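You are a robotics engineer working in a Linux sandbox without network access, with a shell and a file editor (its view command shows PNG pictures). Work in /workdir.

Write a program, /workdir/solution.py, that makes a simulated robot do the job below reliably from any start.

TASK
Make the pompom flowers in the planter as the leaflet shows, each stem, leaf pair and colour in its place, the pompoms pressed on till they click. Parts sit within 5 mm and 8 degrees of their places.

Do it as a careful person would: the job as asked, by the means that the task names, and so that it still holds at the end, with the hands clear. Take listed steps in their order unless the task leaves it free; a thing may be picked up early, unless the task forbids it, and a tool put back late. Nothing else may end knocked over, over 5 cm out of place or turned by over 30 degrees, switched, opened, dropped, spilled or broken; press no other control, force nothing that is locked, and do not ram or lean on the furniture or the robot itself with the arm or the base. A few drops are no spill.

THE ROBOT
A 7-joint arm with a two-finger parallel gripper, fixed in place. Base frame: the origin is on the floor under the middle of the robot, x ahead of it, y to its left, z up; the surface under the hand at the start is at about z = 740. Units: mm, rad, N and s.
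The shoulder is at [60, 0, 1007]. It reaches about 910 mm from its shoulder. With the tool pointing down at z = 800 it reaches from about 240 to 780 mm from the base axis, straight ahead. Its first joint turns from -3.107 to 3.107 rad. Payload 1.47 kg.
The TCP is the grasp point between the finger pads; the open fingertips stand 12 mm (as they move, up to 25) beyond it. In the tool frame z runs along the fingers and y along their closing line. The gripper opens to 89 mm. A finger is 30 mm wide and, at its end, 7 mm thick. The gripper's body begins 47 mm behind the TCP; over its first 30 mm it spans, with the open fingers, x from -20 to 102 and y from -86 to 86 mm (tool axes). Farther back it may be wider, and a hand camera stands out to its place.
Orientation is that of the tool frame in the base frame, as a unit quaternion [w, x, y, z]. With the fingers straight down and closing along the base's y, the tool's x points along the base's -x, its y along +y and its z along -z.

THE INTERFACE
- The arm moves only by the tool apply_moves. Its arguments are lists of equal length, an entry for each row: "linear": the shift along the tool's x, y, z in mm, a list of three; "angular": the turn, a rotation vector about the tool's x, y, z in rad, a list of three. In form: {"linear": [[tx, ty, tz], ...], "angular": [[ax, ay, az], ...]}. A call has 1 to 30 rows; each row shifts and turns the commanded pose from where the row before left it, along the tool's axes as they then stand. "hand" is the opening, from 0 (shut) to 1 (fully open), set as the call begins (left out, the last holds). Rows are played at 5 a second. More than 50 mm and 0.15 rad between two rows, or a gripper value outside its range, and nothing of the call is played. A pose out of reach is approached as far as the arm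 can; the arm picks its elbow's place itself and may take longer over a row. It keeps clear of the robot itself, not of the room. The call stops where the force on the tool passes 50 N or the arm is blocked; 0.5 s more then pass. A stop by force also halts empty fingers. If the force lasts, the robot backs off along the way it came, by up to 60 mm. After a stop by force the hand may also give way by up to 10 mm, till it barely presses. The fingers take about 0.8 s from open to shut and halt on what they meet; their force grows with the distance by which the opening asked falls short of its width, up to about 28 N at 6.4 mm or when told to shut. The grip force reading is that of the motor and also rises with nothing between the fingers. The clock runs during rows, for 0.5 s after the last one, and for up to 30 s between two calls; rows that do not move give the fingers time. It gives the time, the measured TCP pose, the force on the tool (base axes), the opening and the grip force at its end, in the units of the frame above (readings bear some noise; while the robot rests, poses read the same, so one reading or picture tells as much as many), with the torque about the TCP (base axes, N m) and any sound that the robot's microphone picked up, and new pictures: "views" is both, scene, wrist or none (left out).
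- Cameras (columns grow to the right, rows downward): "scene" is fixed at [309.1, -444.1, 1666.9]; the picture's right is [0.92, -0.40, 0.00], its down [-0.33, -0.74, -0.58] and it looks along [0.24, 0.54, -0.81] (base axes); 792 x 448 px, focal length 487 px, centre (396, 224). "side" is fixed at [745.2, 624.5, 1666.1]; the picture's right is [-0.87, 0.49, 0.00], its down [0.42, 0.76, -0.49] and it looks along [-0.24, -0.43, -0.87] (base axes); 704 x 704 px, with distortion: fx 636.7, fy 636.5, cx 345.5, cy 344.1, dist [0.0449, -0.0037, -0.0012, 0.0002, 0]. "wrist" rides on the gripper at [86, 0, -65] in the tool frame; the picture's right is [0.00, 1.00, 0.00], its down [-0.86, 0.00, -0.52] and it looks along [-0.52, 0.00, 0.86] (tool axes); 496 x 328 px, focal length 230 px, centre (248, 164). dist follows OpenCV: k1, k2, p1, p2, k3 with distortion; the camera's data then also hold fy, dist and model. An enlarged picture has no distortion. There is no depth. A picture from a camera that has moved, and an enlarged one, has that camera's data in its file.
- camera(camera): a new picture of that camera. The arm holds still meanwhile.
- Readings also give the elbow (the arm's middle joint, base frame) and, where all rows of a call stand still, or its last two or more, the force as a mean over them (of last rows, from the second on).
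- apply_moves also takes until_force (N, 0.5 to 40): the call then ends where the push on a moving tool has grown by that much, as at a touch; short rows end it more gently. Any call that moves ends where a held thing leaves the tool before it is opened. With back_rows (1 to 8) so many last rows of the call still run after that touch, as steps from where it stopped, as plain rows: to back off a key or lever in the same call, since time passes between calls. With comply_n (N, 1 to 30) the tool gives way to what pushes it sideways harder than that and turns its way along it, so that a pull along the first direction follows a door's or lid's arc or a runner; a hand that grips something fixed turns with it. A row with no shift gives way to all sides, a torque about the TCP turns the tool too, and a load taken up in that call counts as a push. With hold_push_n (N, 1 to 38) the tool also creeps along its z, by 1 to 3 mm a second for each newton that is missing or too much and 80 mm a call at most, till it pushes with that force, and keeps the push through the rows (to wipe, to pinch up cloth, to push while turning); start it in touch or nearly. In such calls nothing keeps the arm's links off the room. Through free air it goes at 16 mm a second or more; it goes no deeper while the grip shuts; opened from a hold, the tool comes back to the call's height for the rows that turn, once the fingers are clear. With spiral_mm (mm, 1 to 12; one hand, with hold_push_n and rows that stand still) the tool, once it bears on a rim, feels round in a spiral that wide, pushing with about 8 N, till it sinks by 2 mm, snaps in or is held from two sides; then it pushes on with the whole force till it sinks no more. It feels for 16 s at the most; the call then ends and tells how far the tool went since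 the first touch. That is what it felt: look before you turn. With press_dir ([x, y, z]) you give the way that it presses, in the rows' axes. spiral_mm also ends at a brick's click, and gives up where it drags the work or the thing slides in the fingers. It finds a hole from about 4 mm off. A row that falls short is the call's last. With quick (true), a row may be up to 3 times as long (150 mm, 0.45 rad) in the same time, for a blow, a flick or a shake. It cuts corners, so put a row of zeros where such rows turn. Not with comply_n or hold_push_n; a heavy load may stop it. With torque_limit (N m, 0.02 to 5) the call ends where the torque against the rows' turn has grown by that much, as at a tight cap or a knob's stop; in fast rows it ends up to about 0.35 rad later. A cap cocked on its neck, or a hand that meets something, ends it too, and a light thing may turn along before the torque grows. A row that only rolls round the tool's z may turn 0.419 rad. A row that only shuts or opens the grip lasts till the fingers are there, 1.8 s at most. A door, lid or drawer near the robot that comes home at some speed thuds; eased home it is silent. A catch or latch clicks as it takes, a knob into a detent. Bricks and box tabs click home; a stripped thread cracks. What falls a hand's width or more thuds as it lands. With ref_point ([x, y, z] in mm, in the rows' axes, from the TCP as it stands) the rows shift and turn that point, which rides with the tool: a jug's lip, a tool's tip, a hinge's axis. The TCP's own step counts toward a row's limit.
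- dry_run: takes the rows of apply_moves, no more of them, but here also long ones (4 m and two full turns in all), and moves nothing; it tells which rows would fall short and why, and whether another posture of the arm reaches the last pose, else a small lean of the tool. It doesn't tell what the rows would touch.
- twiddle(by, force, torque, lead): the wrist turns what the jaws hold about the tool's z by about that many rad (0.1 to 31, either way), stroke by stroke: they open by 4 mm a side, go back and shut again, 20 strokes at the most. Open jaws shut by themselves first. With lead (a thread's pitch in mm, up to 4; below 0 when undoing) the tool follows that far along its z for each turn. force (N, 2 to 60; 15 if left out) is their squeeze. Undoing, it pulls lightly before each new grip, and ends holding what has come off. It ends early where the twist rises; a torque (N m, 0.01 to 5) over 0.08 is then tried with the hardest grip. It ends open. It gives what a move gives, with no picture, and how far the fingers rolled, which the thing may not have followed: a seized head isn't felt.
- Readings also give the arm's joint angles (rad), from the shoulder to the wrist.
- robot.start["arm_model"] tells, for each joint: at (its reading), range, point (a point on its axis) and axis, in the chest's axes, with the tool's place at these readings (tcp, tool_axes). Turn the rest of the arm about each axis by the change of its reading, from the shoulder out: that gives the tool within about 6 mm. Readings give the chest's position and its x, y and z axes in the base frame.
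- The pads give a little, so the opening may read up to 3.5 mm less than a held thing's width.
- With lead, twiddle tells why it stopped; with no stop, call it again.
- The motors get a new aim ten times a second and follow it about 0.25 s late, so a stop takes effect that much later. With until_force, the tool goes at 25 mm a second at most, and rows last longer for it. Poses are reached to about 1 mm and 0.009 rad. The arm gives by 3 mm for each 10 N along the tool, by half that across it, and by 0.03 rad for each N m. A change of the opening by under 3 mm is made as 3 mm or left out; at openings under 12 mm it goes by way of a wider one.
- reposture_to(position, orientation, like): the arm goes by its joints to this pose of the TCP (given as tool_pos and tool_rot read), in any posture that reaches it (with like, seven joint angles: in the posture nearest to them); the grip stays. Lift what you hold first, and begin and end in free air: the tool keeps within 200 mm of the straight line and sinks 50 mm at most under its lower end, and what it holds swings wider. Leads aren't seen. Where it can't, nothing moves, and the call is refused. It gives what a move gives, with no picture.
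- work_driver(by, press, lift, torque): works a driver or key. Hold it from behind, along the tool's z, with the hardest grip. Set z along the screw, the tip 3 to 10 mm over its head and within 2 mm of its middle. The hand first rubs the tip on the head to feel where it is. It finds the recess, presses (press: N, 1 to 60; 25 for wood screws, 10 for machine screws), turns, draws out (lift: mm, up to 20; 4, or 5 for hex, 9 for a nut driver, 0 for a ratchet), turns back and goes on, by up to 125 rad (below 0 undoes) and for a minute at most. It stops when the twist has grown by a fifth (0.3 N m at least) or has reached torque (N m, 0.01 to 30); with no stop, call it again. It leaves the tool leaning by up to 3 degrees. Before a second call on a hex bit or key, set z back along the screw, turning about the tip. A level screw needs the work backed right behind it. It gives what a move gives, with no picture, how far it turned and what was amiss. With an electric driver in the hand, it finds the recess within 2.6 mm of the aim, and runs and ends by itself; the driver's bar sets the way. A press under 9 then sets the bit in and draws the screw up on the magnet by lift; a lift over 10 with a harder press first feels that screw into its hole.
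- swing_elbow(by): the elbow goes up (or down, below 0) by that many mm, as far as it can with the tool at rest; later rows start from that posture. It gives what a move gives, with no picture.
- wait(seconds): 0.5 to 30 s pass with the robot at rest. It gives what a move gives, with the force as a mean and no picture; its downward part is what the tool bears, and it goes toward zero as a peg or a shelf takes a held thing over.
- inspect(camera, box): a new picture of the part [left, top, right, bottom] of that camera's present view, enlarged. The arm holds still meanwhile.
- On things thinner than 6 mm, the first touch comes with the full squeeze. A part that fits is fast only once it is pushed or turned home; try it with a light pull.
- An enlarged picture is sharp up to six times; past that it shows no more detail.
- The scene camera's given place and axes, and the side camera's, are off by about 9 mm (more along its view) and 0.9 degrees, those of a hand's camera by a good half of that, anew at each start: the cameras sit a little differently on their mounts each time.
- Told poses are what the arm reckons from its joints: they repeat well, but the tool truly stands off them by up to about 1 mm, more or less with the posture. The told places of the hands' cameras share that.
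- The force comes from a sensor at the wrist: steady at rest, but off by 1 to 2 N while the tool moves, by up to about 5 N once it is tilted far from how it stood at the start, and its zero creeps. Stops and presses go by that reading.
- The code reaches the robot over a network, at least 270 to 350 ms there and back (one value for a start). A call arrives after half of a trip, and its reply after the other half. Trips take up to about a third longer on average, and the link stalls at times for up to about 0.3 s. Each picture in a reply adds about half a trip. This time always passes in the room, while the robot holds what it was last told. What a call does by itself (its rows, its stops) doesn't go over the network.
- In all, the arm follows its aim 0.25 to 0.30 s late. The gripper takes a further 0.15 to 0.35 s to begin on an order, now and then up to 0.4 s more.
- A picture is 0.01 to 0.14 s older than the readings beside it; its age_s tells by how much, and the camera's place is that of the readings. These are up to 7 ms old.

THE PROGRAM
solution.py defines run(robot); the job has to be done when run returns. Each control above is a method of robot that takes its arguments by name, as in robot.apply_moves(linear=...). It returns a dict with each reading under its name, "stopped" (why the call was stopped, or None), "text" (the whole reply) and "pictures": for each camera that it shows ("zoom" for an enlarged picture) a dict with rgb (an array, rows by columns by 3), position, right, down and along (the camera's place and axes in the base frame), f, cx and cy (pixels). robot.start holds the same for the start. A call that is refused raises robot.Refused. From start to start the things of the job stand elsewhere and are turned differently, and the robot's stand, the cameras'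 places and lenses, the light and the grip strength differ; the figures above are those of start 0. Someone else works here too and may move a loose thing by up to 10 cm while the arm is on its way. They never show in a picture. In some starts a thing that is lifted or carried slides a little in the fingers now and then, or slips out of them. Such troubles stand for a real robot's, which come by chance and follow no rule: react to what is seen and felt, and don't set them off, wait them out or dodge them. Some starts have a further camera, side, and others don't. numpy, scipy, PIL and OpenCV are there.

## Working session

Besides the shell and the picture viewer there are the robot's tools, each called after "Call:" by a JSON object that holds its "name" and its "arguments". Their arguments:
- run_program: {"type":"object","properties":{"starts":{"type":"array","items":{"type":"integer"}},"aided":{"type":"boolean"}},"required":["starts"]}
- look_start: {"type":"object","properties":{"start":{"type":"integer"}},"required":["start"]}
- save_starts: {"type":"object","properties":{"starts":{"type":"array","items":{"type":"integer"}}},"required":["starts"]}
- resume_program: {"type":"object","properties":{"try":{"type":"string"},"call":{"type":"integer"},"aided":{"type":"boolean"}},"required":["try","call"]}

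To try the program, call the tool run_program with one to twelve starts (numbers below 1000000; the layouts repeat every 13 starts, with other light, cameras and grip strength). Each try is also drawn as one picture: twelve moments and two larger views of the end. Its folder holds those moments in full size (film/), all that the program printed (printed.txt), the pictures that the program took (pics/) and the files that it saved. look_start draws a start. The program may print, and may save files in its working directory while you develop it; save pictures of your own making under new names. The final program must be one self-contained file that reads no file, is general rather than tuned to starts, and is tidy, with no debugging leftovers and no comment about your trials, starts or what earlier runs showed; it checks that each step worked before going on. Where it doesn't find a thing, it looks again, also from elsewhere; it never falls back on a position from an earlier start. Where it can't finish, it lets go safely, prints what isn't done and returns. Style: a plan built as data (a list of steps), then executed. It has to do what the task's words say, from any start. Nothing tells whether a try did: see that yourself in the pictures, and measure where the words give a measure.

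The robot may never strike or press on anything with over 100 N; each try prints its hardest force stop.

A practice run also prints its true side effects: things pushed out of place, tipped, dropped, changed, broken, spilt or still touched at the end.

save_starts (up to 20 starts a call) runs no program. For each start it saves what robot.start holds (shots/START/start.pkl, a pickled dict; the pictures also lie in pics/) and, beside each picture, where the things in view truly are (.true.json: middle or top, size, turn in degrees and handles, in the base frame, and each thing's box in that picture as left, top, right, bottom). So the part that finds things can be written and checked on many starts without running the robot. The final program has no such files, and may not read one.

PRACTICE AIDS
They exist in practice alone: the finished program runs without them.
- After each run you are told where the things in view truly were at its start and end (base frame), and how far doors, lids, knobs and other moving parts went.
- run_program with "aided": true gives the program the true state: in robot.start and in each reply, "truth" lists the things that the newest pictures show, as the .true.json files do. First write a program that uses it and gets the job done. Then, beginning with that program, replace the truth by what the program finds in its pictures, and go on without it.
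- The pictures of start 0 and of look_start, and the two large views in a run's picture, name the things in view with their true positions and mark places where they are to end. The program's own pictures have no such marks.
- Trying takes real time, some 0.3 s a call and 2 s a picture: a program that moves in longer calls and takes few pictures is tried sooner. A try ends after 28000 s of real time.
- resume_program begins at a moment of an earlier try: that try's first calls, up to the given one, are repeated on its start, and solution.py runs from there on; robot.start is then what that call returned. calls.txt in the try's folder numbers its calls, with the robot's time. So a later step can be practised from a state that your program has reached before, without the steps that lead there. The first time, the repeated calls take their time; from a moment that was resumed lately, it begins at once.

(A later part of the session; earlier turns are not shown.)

View /workdir/v/a.png

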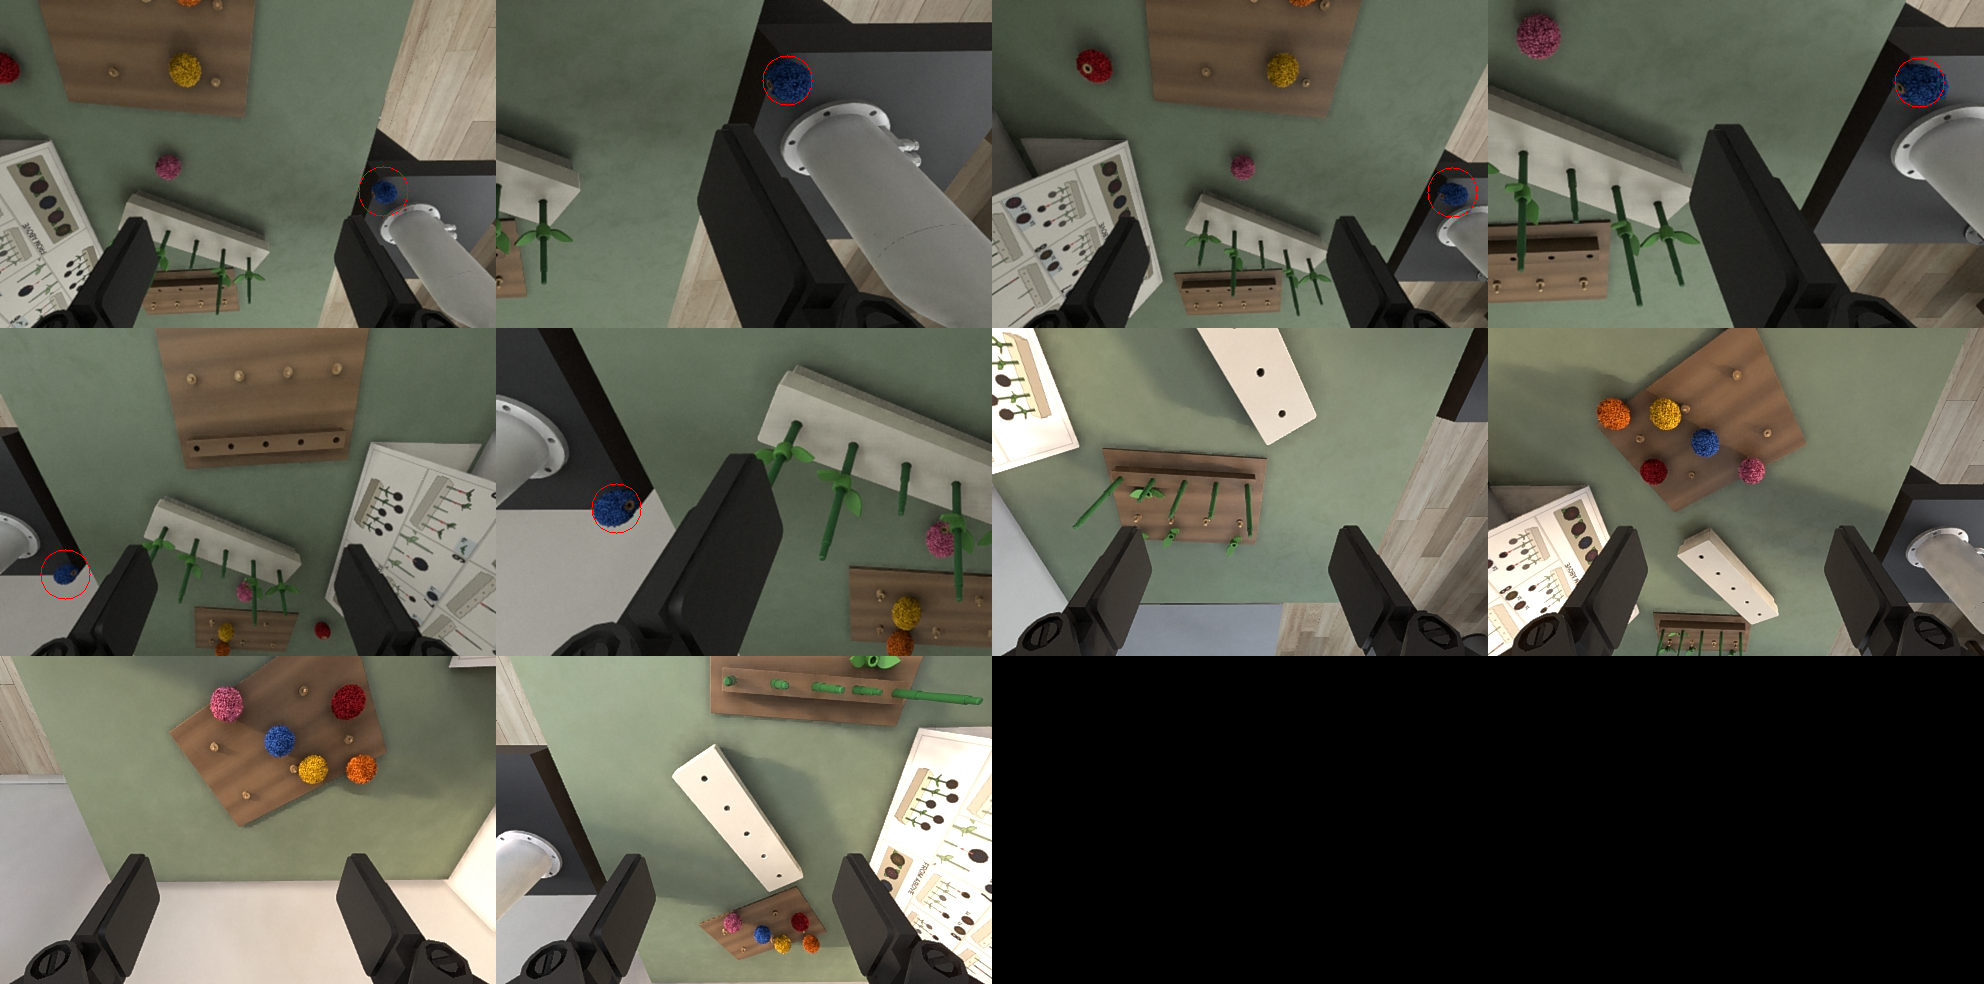

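View /workdir/runs/026_start139/film.png

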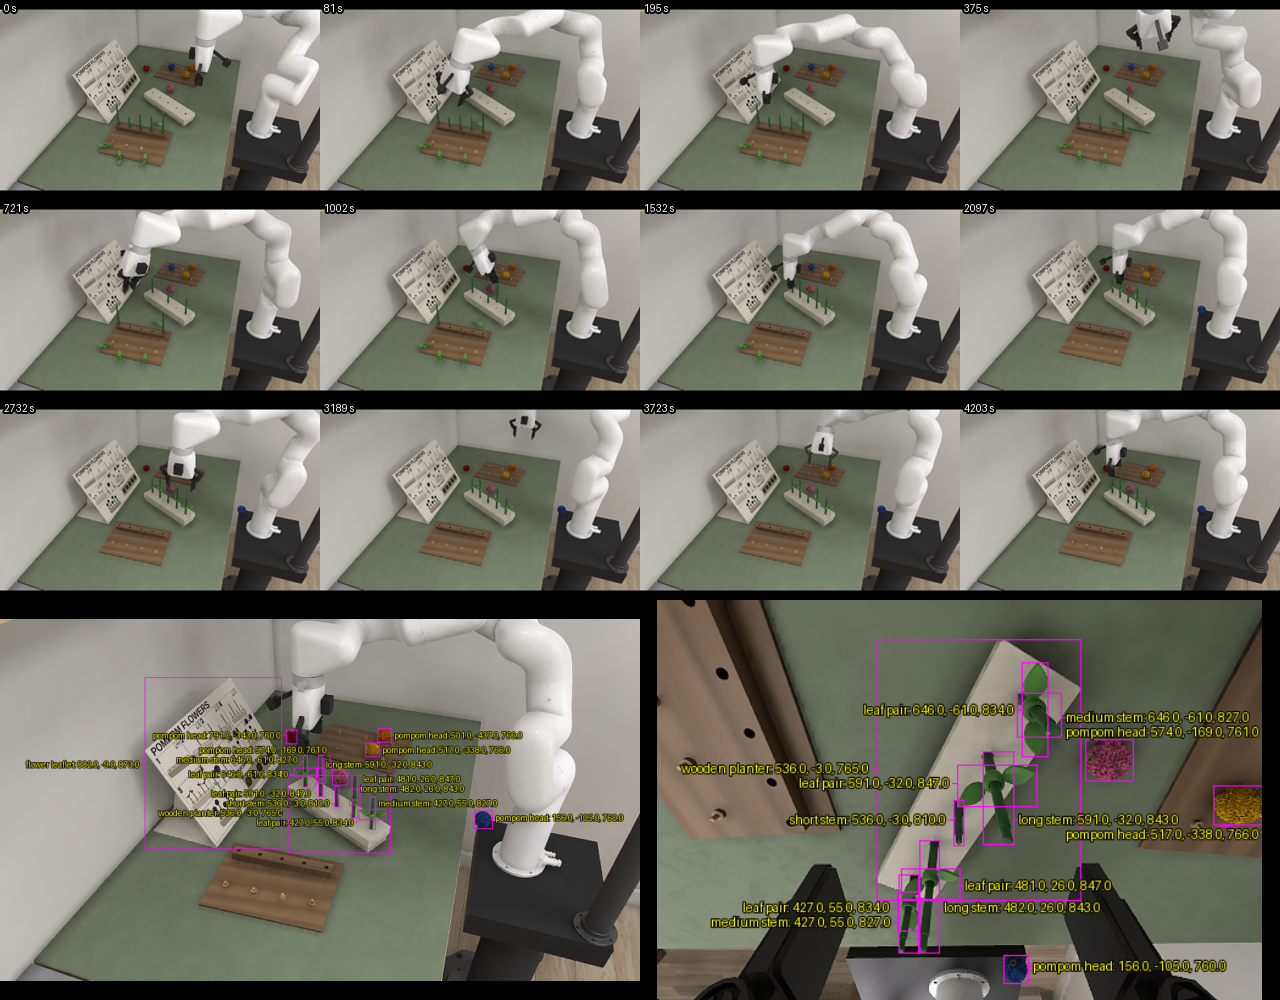

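```bash
cd /workdir; wc -l src/*; cat mk.sh; cat src/p1_geometry.py src/p2_arm.py
```

```text
   264 src/p1_geometry.py
   354 src/p2_arm.py
   245 src/p3_kit.py
   106 src/p4_fitting.py
   370 src/p5_finding.py
   357 src/p6_scene.py
   206 src/p7_planning.py
   152 src/p8_hand.py
   249 src/p9_build.py
  2303 total
#!/bin/bash
# mk.sh [dev files]: builds solution.py
cd /workdir; cat src/p*.py "$@" > solution.py; python -c "import solution" && python -m pyflakes solution.py 2>/dev/null | head
"""Builds the pompom flowers of the leaflet in the planter.

Everything is found with the hand camera, which is first calibrated on the planter's holes.
Units are mm, rad and N; poses are 4 x 4 matrices in the base frame unless said otherwise.
"""
from collections import Counter
from dataclasses import dataclass, replace
from functools import cache, cached_property
from itertools import accumulate, combinations, cycle, product

import cv2
import numpy as np
from scipy import ndimage
from scipy.optimize import least_squares
from scipy.spatial.transform import Rotation

# ---------------------------------------------------------------- geometry

X, Y, UP = np.eye(3)
DEG = np.pi / 180


def unit(v):
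    v = np.asarray(v, float)
    return v / np.linalg.norm(v, axis=-1, keepdims=True)


def norm(v):
    return np.linalg.norm(v, axis=-1)


def turn(rotvec):
    return Rotation.from_rotvec(rotvec).as_matrix()


def rotvec(R):
    return Rotation.from_matrix(R).as_rotvec()


def angle_between(a, b):
    return np.arccos(np.clip(np.sum(unit(a) * unit(b), axis=-1), -1, 1))


def wrap(angle, period=2 * np.pi):
    return (angle + period / 2) % period - period / 2


def heading(angle):
    angle = np.asarray(angle, float)
    return np.stack([np.cos(angle), np.sin(angle), 0 * angle], axis=-1)


def azimuth(v):
    v = np.asarray(v, float)
    return np.arctan2(v[..., 1], v[..., 0])


def pose(R=np.eye(3), p=(0, 0, 0)):
    R, p = np.asarray(R, float), np.asarray(p, float)
    T = np.zeros(np.broadcast_shapes(R.shape[:-2], p.shape[:-1]) + (4, 4))
    T[..., :3, :3], T[..., :3, 3], T[..., 3, 3] = R, p, 1
    return T


def inv(T):
    return np.linalg.inv(T)


def apply(T, points):
    """Points (n x 3, or one) carried by one pose or by each of several."""
    points = np.asarray(points, float)
    if points.ndim == 1:
        return T[..., :3, :3] @ points + T[..., :3, 3]
    return points @ np.swapaxes(T[..., :3, :3], -1, -2) + T[..., None, :3, 3]


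def shifted(T, by):
    T = T.copy()
    T[..., :3, 3] += by
    return T


def nudged(T, step):
    """T shifted by step[:3] and turned about its own origin by step[3:], both in outer axes."""
    return pose(turn(step[3:6]) @ T[:3, :3], T[:3, 3] + step[:3])


def swing(a, b):
    """The least turn that takes direction a to direction b."""
    axis = np.cross(unit(a), unit(b))
    if norm(axis) < 1e-9:
        axis = np.cross(a, X if abs(unit(a)[0]) < 0.9 else Y)
    return turn(unit(axis) * angle_between(a, b))


def axes_along(z):
    """Axes for a round part that points along z, with x level."""
    x = unit(np.cross(z, UP)) if abs(z[2]) < 0.99999 else X
    return np.array([x, np.cross(z, x), z]).T


def between(A, B, count):
    """count poses on the straight way from A (left out) to B."""
    s = np.arange(1, count + 1)[:, None] / count
    R = A[:3, :3] @ turn(s * rotvec(A[:3, :3].T @ B[:3, :3]))
    return pose(R, A[:3, 3] + s * (B[:3, 3] - A[:3, 3]))


def hand_down(spin, lean=(0, 0, 0)):
    """Tool axes with the fingers down and the camera's side towards azimuth spin, then leant."""
    return turn(lean) @ turn(np.multiply.outer(spin, UP)) @ np.diag([1.0, -1.0, -1.0])


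class Trouble(Exception):
    """An attempt went wrong; the text says how."""


# ---------------------------------------------------------------- the arm's kinematics

class Kinematics:
    """Forward and inverse kinematics, for many postures at once."""

    def __init__(self, start):
        model = start["arm_model"]
        self.at = np.array(model["at"])
        self.points = np.array(model["point"]) + start["chest position"]
        self.axes = unit(model["axis"])
        axes = Rotation.from_matrix(np.array(model["tool_axes"]).T).as_matrix()
        self.tool = pose(axes, np.add(model["tcp"], start["chest position"]))
        self.shoulder = self.points[0]
        # Postures are kept off the joints' ends, the stretched elbow and the overturned wrist.
        self.low = np.array([-2.4, -1.2, -1.6, 0.52, -2.0, -0.3, -2.8])
        self.high = np.array([2.4, 1.75, 1.6, 2.85, 2.0, 2.75, 2.8])

    def forward(self, q):
        """Tool poses, and each joint's point and axis."""
        q = np.atleast_2d(q)
        T = pose(p=np.zeros((len(q), 3)))
        points, axes = [], []
        for j in range(7):
            points.append(apply(T, self.points[j]))
            axes.append(T[:, :3, :3] @ self.axes[j])
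            R = turn(np.outer(q[:, j] - self.at[j], self.axes[j]))
            T = T @ pose(R, self.points[j] - R @ self.points[j])
        return T @ self.tool, np.stack(points, 1), np.stack(axes, 1)

    def inverse(self, targets, seed=None):
        """Elbow-up postures for the target poses, and which of them are good."""
        targets = targets.reshape(-1, 4, 4)
        if seed is None:
            bearing = azimuth(apply(targets, [0, 0, -200]) - self.shoulder)
            q = np.tile([0, 0.3, 0, 1.6, 0, 1.25, 0.0], (len(targets), 1))
            upright = targets[:, :3, 0] - targets[:, :3, 2] * (
                targets[:, 2, 0] / (targets[:, 2, 2] - 1.001))[:, None]
            q[:, 0], q[:, 6] = bearing, wrap(bearing - azimuth(upright))
        else:
            q = np.broadcast_to(seed, (len(targets), 7)).copy()
        for _ in range(22):
            T, points, axes = self.forward(q)
            miss = np.hstack([(targets[:, :3, 3] - T[:, :3, 3]) / 300,
                              rotvec(targets[:, :3, :3] @ np.swapaxes(T[:, :3, :3], 1, 2))])
            J = np.concatenate([np.cross(axes, T[:, None, :3, 3] - points) / 300, axes], 2)
            J_t, J = J, np.swapaxes(J, 1, 2)
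            rest = np.zeros_like(q)
            rest[:, 2] = -0.3 * q[:, 2]
            rhs = miss[..., None] - J @ rest[..., None]
            step = (J_t @ np.linalg.solve(J @ J_t + 1e-3 * np.eye(6), rhs))[..., 0] + rest
            q += step / np.maximum(1, np.abs(step).max(1, keepdims=True) / 0.4)
            q[:, 3] = np.maximum(q[:, 3], 0.45)
        if seed is None:
            q[:, 6] = wrap(q[:, 6])
        return q, (norm(miss) < 0.004) & self.allowed(q)

    def allowed(self, q):
        """With the wrist nearly straight, the forearm's roll adds to the hand's."""
        roll = q[:, 6] + q[:, 4] * np.cos(q[:, 5])
        return np.all((q > self.low) & (q < self.high), axis=1) & (np.abs(roll) < self.high[6])

    def balls(self, q):
        """Centres and radii of balls that cover the wrist and the forearm."""
        _, points, axes = self.forward(q)
        elbow, wrist, flange = points[:, 3], points[:, 5], points[:, 6]
        knuckle = flange - 90 * axes[:, 6]
        centres = [flange - 40 * axes[:, 6], knuckle, wrist, (wrist + knuckle) / 2]
        centres += [wrist + s * (elbow - wrist) for s in (0.2, 0.4, 0.6, 0.8, 1.0)]
        return np.stack(centres, 1), np.array([50, 60, 80, 80, 75, 75, 80, 90, 100.0])


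# ---------------------------------------------------------------- shapes, for keeping clear

FULL_OPEN = 89.0


def fingertip(opening):
    """How far the fingertips stand beyond the TCP at an opening."""
    return np.sqrt(55.0 ** 2 - (35.5 - (FULL_OPEN - opening) / 2) ** 2) - 30.0


def grid(xs, ys, zs, radius):
    return np.stack(np.meshgrid(xs, ys, zs, [radius]), -1).reshape(-1, 4)


def finger_balls(opening):
    """Balls (x, y, z, radius; tool frame) over both fingers."""
    y, tip = opening / 2, fingertip(opening)
    across = np.linspace(-14.5, 14.5, 7)
    one = np.vstack([grid(across, [y + 1, y + 6], [tip - 1], 1),
                     grid(across, [y + 3.5], tip - np.array([6, 12, 19, 26, 33]), 3.5),
                     grid([-5, 5], [y + 8], tip - np.array([12, 20, 28, 36]), 4.5)])
    return np.vstack([one, one * [1, -1, 1, 1]])


def body_balls(opening):
    """Balls over the fingers' links, the gripper's body and the camera, with some room to spare."""
    y, tip = opening / 2, fingertip(opening)
    link = np.vstack([grid([-8, 8], [y + 9], [tip - 44], 13), grid([-7, 7], [y + 25], [tip - 59], 15),
                      grid([-5, 5], [y + 34], [tip - 73], 18), grid([0], [y + 18], [tip - 90], 18)])
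    return np.vstack([
        link, link * [1, -1, 1, 1],
        grid([-12, 0, 12], np.linspace(-42, 42, 7), [-57], 14),
        grid([-10, 10], np.linspace(-36, 36, 5), [-80], 22),
        grid([-7, 7], [-26, 0, 26], [-108, -138], 34), grid([0], [0], [-175], 58),
        grid([-41], [0], [-96, -113], 22),
        [[89, 0, -72, 24], [70, 0, -92, 14], [55, 0, -108, 14]]])


def hand_balls(opening):
    return np.vstack([finger_balls(opening), body_balls(opening)])


def balls_in_view(opening):
    """Those of the hand's balls that its camera may see."""
    balls = hand_balls(opening)
    return balls[balls[:, 2] > -50]


@dataclass
class Solid:
    """A box with rounded edges: a ball, a rod or a slab, by its sizes."""
    pose: np.ndarray
    half: tuple
    radius: float = 0.0

    @property
    def corners(self):
        return apply(self.pose, grid(*np.outer(np.add(self.half, self.radius), [-1, 1]), 0)[:, :3])

    def distance(self, points):
        outside = np.abs((points - self.pose[:3, 3]) @ self.pose[:3, :3]) - self.half
        return norm(np.maximum(outside, 0)) + np.minimum(outside.max(-1), 0) - self.radius


def clearance(poses, balls, solids, enough=30.0):
    """For each pose, the least gap (up to enough) between the balls that ride on it and the solids."""
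    poses = poses.reshape(-1, 4, 4)
    gaps = np.full(len(poses), float(enough))
    middle = (balls[:, :3].min(0) + balls[:, :3].max(0)) / 2
    extent = (norm(balls[:, :3] - middle) + balls[:, 3]).max()
    centres, middles = apply(poses, balls[:, :3]), apply(poses, middle)
    for solid in solids:
        near = solid.distance(middles) < extent + gaps
        if near.any():
            gaps[near] = np.minimum(gaps[near], (solid.distance(centres[near]) - balls[:, 3]).min(1))
    return gaps


# ---------------------------------------------------------------- moving the arm

TABLE = 740.0
SKY = 950.0     # no part of the kit stands higher
MIDDLE = np.array([480.0, 0.0, TABLE])
NO_LOAD = np.zeros((0, 4))
STILL = {"linear": [[0, 0, 0]], "angular": [[0, 0, 0]]}


class Arm:
    """Moves the tool. Every move is reckoned from the pose last read."""

    def __init__(self, robot, obstacles):
        self.robot, self.obstacles = robot, obstacles
        self.kinematics = Kinematics(robot.start)
        self.load = NO_LOAD
        self.snaps = 0
        self.note(robot.start)

    def note(self, reply):
        w, x, y, z = reply["tool_rot"]
        self.pose = pose(Rotation.from_quat([x, y, z, w]).as_matrix(), reply["tool_pos"])
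        self.joints = np.array(reply["joint angles"])
        self.opening = reply["opening"]
        self.snaps += any(line.startswith("heard") and ("snap" in line or "click" in line)
                          for line in reply["text"].splitlines())
        return reply

    def play(self, path, **options):
        """Runs through the poses of path, a row each, till a call is stopped."""
        steps = inv(np.concatenate([self.pose[None], path[:-1]])) @ path
        for part in np.array_split(steps, -(-len(steps) // 30)):
            reply = self.note(self.robot.apply_moves(
                linear=part[:, :3, 3].tolist(), angular=rotvec(part[:, :3, :3]).tolist(), **options))
            if reply["stopped"]:
                break
        return reply

    def line(self, target, step=30.0, **options):
        gap = inv(self.pose) @ target
        rows = np.ceil(max(norm(gap[:3, 3]) / step, norm(rotvec(gap[:3, :3])) / 0.13, 1))
        return self.play(between(self.pose, target, int(rows)), **options)

    def shift(self, by, step=30.0, **options):
        return self.line(shifted(self.pose, by), step, **options)

    def jaws(self, opening):
        """Drives the fingers to an opening and gives the one they come to."""
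        self.note(self.robot.apply_moves(hand=float(np.clip(opening / FULL_OPEN, 0, 1)), **STILL))
        for _ in range(4):
            before = self.opening
            self.note(self.robot.apply_moves(**STILL))
            if abs(self.opening - before) < 0.3:
                break
        return self.opening

    def gaps(self, poses, postures, opening=None, solids=None, enough=60.0):
        """The room left round hand, load and forearm at each pose."""
        solids = self.obstacles() if solids is None else solids
        balls = np.vstack([hand_balls(self.opening if opening is None else opening), self.load])
        return np.minimum(clearance(poses, balls, solids, enough), self.forearm_gaps(postures, solids))

    def forearm_gaps(self, postures, solids):
        centres, radii = self.kinematics.balls(postures)
        return np.min([(solid.distance(centres) - radii).min(1) for solid in solids], axis=0)

    def lowest(self, poses):
        """The height of the lowest point of hand and load at each pose."""
        balls = np.vstack([hand_balls(self.opening), self.load])
        return (apply(poses, balls[:, :3])[..., 2] - balls[:, 3]).min(-1)

    def above(self, T, height):
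        """The pose that far over T, or as far as the arm reaches."""
        poses = pose(T[:3, :3], T[:3, 3] + np.outer(np.linspace(height, 0, 25), UP))
        return poses[self.kinematics.inverse(poses)[1].argmax()]

    def climb(self, T, q, height, retreat):
        """Poses and postures from T straight up to that height, then by retreat towards the open middle
        of the table. Where the arm doesn't reach that, it draws in."""
        poses, postures = [T], [q]
        inward = -unit((T[:3, 3] - self.kinematics.shoulder) * [1, 1, 0])
        for way in (max(0.0, height - T[2, 3]) * UP, retreat * unit((MIDDLE - T[:3, 3]) * [1, 1, 0])):
            if norm(way) > 3:
                ends = np.array([shifted(poses[-1], way + pull * inward) for pull in (0, 30, 60, 100, 150, 220, -60, -120)])
                found, good = self.kinematics.inverse(ends, postures[-1])
                if good.any():
                    rows = int(norm((ends[good.argmax()] - poses[-1])[:3, 3]) / 30) + 1
                    poses += list(between(poses[-1], ends[good.argmax()], rows))
                    postures += list(np.linspace(postures[-1], found[good.argmax()], rows + 1)[1:])
        return np.array(poses), np.array(postures)

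    def crossing(self, a, b):
        """Poses and postures, a row apart, between two postures on the straight way in joint space."""
        probe = self.kinematics.forward(np.linspace(a, b, 13))[0]
        steps = inv(probe[:-1]) @ probe[1:]
        rows = 12 * max(norm(steps[:, :3, 3]).max() / 40, norm(rotvec(steps[:, :3, :3])).max() / 0.125)
        postures = np.linspace(a, b, int(rows) + 3)[1:-1]
        return self.kinematics.forward(postures)[0], postures

    def posture(self):
        """The elbow-up posture nearest to the present one, with the upper arm the usual way round."""
        q = self.joints.copy()
        if abs(q[2]) > np.pi / 2:
            q[:3] = wrap(q[0] + np.pi), -q[1], wrap(q[2] + np.pi)
        return self.kinematics.inverse(self.pose, q)[0][0]

    def way_to(self, target):
        """Poses that lead to the target with room to spare: over everything, unless the target is near.
        A load is carried no higher than need be, so that it can't fall far."""
        goal, good = self.kinematics.inverse(target)
        if not good[0]:
            raise Trouble("a pose is out of reach")
        here, goal = self.posture(), goal[0]
        ends = np.array([self.pose, target])
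        room = self.gaps(ends, np.array([here, goal]))
        high = SKY + (ends[:, 2, 3] - self.lowest(ends)).max()
        near = norm((target - self.pose)[:2, 3]) < 60 and np.abs(goal - here)[6] < 0.8
        best = (-np.inf, None)
        low = [high - 135, high - 90, high - 45] if len(self.load) else []
        heights = [ends[:, 2, 3].max()] * int(near) + low + [high, high + 50, high + 100, high - 50]
        for retreat, height in product((0, 130), heights):
            up, down = self.climb(self.pose, here, height, retreat), self.climb(target, goal, height, retreat)
            legs = zip(up, self.crossing(up[1][-1], down[1][-1]), down)
            path, postures = (np.concatenate([first[1:], middle, last[::-1]]) for first, middle, last in legs)
            way = np.cumsum(norm(np.diff(path[:, :3, 3], axis=0, prepend=self.pose[None, :3, 3])))
            wanted = np.minimum(40, np.minimum(room[0] + 0.1 * way, room[1] + 0.1 * (way[-1] - way)) - 4)
            gaps = self.gaps(path, postures)
            spare = (gaps - wanted).min() - 100 * (gaps.min() < min(room.min() - 4, 6))
            best = max(best, (spare, path), key=lambda b: b[0])
            if spare >= 0:
                break
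        if best[0] < -60:
            raise Trouble("no clear way")
        return np.concatenate([best[1], [target] * 2])

    def raise_elbow(self):
        """Left to itself the elbow drifts aside, towards the things in the room."""
        elbows = self.kinematics.forward([self.joints, self.posture()])[1][:, 3]
        if norm(elbows[0] - elbows[1]) > 70 and elbows[0, 2] < elbows[1, 2] - 8:
            self.note(self.robot.swing_elbow(by=float(elbows[1, 2] - elbows[0, 2])))

    def follow(self, path):
        """Plays a path through free air. Coming down among things, it feels its way."""
        rising = np.cumprod(np.diff(path[:, 2, 3], prepend=self.pose[2, 3]) > 15) > 0
        free = np.flatnonzero(np.r_[True, rising | (self.lowest(path) > SKY - 25)])[-1]
        for part, options in ((path[:free], {}), (path[free:], {"until_force": 12})):
            if len(part):
                self.raise_elbow()
                if stopped := self.play(part, **options)["stopped"]:
                    raise Trouble("stopped on the way: " + stopped)
        if norm(self.pose[:3, 3] - path[-1, :3, 3]) > 12:
            raise Trouble("fell short of a pose")

    def travel(self, target):
        """Takes the tool to a pose. An upper arm that has turned over is first stood up and turned back."""
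        if abs(self.joints[2]) > 2.0:
            bearing, roll = np.clip(self.posture()[[0, 6]], [-0.7, -2], [0.7, 2])
            home = self.kinematics.forward([bearing, 0, 0, 1.5, 0, 1.64, roll])[0][0]
            self.follow(self.way_to(home))
            self.square_up(home)
        self.follow(self.way_to(target))

    def ease(self, point, target):
        """Brings a point of the tool frame down to 2 mm over the target. The arm ignores corrections
        under a millimetre, so these ride on short steps down."""
        for height, gain in ((8, 1.0), (5, 0.6), (2, 0.5)):
            miss = target + height * UP - apply(self.pose, point)
            if stopped := self.shift(miss * [gain, gain, 1], 5, until_force=6)["stopped"]:
                return stopped
        return None

    def square_up(self, target):
        """Changes to the elbow-up posture at a pose high over the table."""
        x, y, z, w = Rotation.from_matrix(target[:3, :3]).as_quat()
        like = self.kinematics.inverse(target)[0][0]
        self.note(self.robot.reposture_to(position=target[:3, 3].tolist(), orientation=[w, x, y, z],
                                          like=like.tolist()))


# ---------------------------------------------------------------- pictures

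def sample(image, pixels):
    """The image's values at the pixels, interpolated."""
    flat = np.asarray(pixels, np.float32).reshape(-1, 2)
    rows = np.resize(flat, (len(flat) // 1024 + 1, min(max(len(flat), 1), 1024), 2))
    values = cv2.remap(image, rows, None, cv2.INTER_LINEAR, borderMode=cv2.BORDER_REPLICATE)
    return values.reshape(-1, *image.shape[2:])[:len(flat)].reshape(np.shape(pixels)[:-1] + image.shape[2:])


def carried(T, balls):
    return np.hstack([apply(T, balls[:, :3]), balls[:, 3:]])


@dataclass
class View:
    """A picture with its camera. The camera's frame is right, down, along."""
    rgb: np.ndarray
    told: np.ndarray
    f: float
    centre: np.ndarray
    pose: np.ndarray
    blind: np.ndarray = None    # where the hand and its load hide the table

    @classmethod
    def of(cls, picture, correction=np.eye(4)):
        axes = np.array([picture["right"], picture["down"], picture["along"]]).T
        told = pose(Rotation.from_matrix(axes).as_matrix(), picture["position"])
        centre = np.array([picture["cx"], picture["cy"]]) - 0.5
        return cls(np.asarray(picture["rgb"]), told, picture["f"], centre, told @ correction)

    @cached_property
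    def smooth(self):
        return cv2.GaussianBlur(self.rgb.astype(np.float32), (0, 0), 0.8)

    @property
    def place(self):
        return self.pose[:3, 3]

    @property
    def size(self):
        return np.array(self.rgb.shape[1::-1])

    def project(self, points):
        local = (np.asarray(points, float) - self.place) @ self.pose[:3, :3]
        return self.centre + self.f * local[..., :2] / np.maximum(local[..., 2:], 1.0)

    def scale(self, point):
        """Pixels per mm at a point."""
        return self.f / ((np.asarray(point) - self.place) @ self.pose[:3, 2])

    def ray(self, pixels):
        flat = (np.asarray(pixels, float) - self.centre) / self.f
        return unit(np.concatenate([flat, np.ones_like(flat[..., :1])], -1) @ self.pose[:3, :3].T)

    def at_height(self, pixels, z):
        rays = self.ray(pixels)
        return self.place + rays * (z - self.place[2]) / np.minimum(rays[..., 2:], -1e-3)

    def shows(self, points, border=0.0):
        pixels = self.project(points)
        inside = np.all((pixels >= border) & (pixels <= self.size - 1 - border), axis=-1)
        return inside if self.blind is None else inside & (sample(self.blind, pixels) < 0.5)

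    def hidden(self, points, solids):
        """Which of the points lie in or behind one of the solids."""
        towards = unit(self.place - points)
        way = points + np.multiply.outer(np.r_[0:70:8, 80, 100, 120], towards)
        return np.any([np.zeros(way.shape[1:-1], bool)] + [solid.distance(way).min(0) < 0 for solid in solids], 0)

    def blot(self, balls):
        """A mask of the balls (base frame) as this picture would show them."""
        mask = np.zeros(self.rgb.shape[:2], np.float32)
        balls = balls[(balls[:, :3] - self.place) @ self.pose[:3, 2] > 30]
        for pixel, radius in zip(self.project(balls[:, :3]), balls[:, 3] * self.scale(balls[:, :3])):
            cv2.circle(mask, tuple(int(round(v)) for v in pixel), int(radius + 1), 1, -1)
        return mask

    def without(self, things, margin):
        """This view, blind also where it would show the things."""
        balls = [carried(thing.pose, thing.kind.balls + [0, 0, 0, margin]) for thing in things]
        return replace(self, blind=np.maximum(self.blind, self.blot(np.vstack([NO_LOAD] + balls))))


def from_above(azimuths, elevations):
    """Directions that rise by each of the elevations towards each of the azimuths."""
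    return np.vstack([heading(np.atleast_1d(azimuths)) * np.cos(e) + UP * np.sin(e) for e in np.atleast_1d(elevations)])


class Eye:
    """The hand camera: where to take it for a look, and its enlarged pictures."""

    def __init__(self, arm):
        self.arm = arm
        self.correction = np.eye(4)
        self.lens = View.of(arm.robot.camera(camera="wrist")["pictures"]["wrist"])
        self.told_mount = inv(arm.pose) @ self.lens.told

    @property
    def mount(self):
        """The camera's pose in the tool frame."""
        return self.told_mount @ self.correction

    def in_the_way(self):
        return np.vstack([balls_in_view(self.arm.opening), self.arm.load])

    def view_of(self, picture):
        view = View.of(picture, self.correction)
        view.blind = view.blot(carried(self.arm.pose, self.in_the_way() + [0, 0, 0, 2]))
        return view

    def picture(self):
        return self.view_of(self.arm.robot.camera(camera="wrist")["pictures"]["wrist"])

    def enlarged(self, corner, size):
        box = np.r_[corner, corner + size].round().astype(int).tolist()
        return self.view_of(self.arm.robot.inspect(camera="wrist", box=box)["pictures"]["zoom"])

    def quarters(self):
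        """Four enlarged pictures that overlap and make up the whole one."""
        return [self.enlarged(self.lens.size * corner, self.lens.size * 0.55) for corner in product((0, 0.45), repeat=2)]

    def close_up(self, points, border):
        """An enlarged picture that shows the points with border mm round them."""
        points, lens = np.atleast_2d(points), replace(self.lens, pose=self.arm.pose @ self.mount)
        pixels, spare = lens.project(points) + 0.5, border * lens.scale(points)[:, None]
        low, high = np.clip([(pixels - spare).min(0), (pixels + spare).max(0)], 0, lens.size)
        size = lens.size * np.clip(((high - low) / lens.size).max(), 1 / 6, 1)
        corner = np.clip((low + high - size) / 2, 0, lens.size - size)
        return self.enlarged(corner, size)

    def sees(self, points, radius, balls):
        """Which of the points are in the picture and clear of the balls (all in the tool frame)."""
        seen = apply(inv(self.mount), points)
        size = radius / norm(seen)
        flat = seen[:, :2] / np.maximum(seen[:, 2:], 1.0)
        balls = carried(inv(self.mount), balls)
        apart = np.arccos(np.clip(unit(seen) @ unit(balls[:, :3]).T, -1, 1)) - balls[:, 3] / norm(balls[:, :3])
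        inside = np.all(np.abs(flat) < self.lens.centre / self.lens.f - 1.25 * size[:, None], 1)
        return inside & (apart.min(1) > size + 0.03)

    def viewpoint(self, point, radius, places, blockers=(), solids=None, axes=None):
        """The tool pose nearest at hand that puts the camera at one of the places, with a free view
        of the ball at point, room to the solids and, if given, one of those axes. None if there is none."""
        arm, mount = self.arm, self.mount
        ways = np.linspace(point + radius * unit(places - point), places, 40)
        room = np.linspace(min(0.7 * radius, 20), 2, 40)[:, None]
        places = places[np.all([np.ones(len(places))] + [(s.distance(ways) > room).all(0) for s in blockers], 0)]
        if axes is None:
            outward = np.cross(unit((point - arm.kinematics.shoulder) * [1, 1, 0]), UP)
            across = np.cross(UP, outward)
            leans = [0 * UP, 0.3 * outward, 0.6 * outward, -0.4 * outward, 0.45 * across, -0.45 * across]
            axes = np.concatenate([hand_down(np.arange(0, 360, 20) * DEG, lean) for lean in leans])
        tools = pose(axes[None], places[:, None] - axes @ mount[:3, 3]).reshape(-1, 4, 4)
        tools = tools[self.sees(apply(inv(tools), point), radius, self.in_the_way())]
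        if not len(tools):
            return None
        postures, good = arm.kinematics.inverse(tools)
        askew = angle_between((tools @ mount)[:, :3, 2], point - (tools @ mount)[:, :3, 3])
        cost = np.abs(postures - arm.joints) @ [2, 2, 1, 1, 1, 1, 0.6] + 1.5 * askew + 3 * (postures[:, 5] < 0.35)
        order = np.flatnonzero(good)[np.argsort(cost[good])]
        for batch in np.array_split(order, len(order) // 25 + 1):
            if len(batch) and (roomy := arm.gaps(tools[batch], postures[batch], solids=solids) > 22).any():
                return tools[batch[roomy.argmax()]]
        return None

    def look(self, point, radius, places, **options):
        """Goes and takes an enlarged picture of the ball at point; None if it can't be seen so."""
        target = self.viewpoint(point, radius, places, **options)
        if target is None:
            return None
        self.arm.travel(target)
        return self.close_up(point, radius)
```

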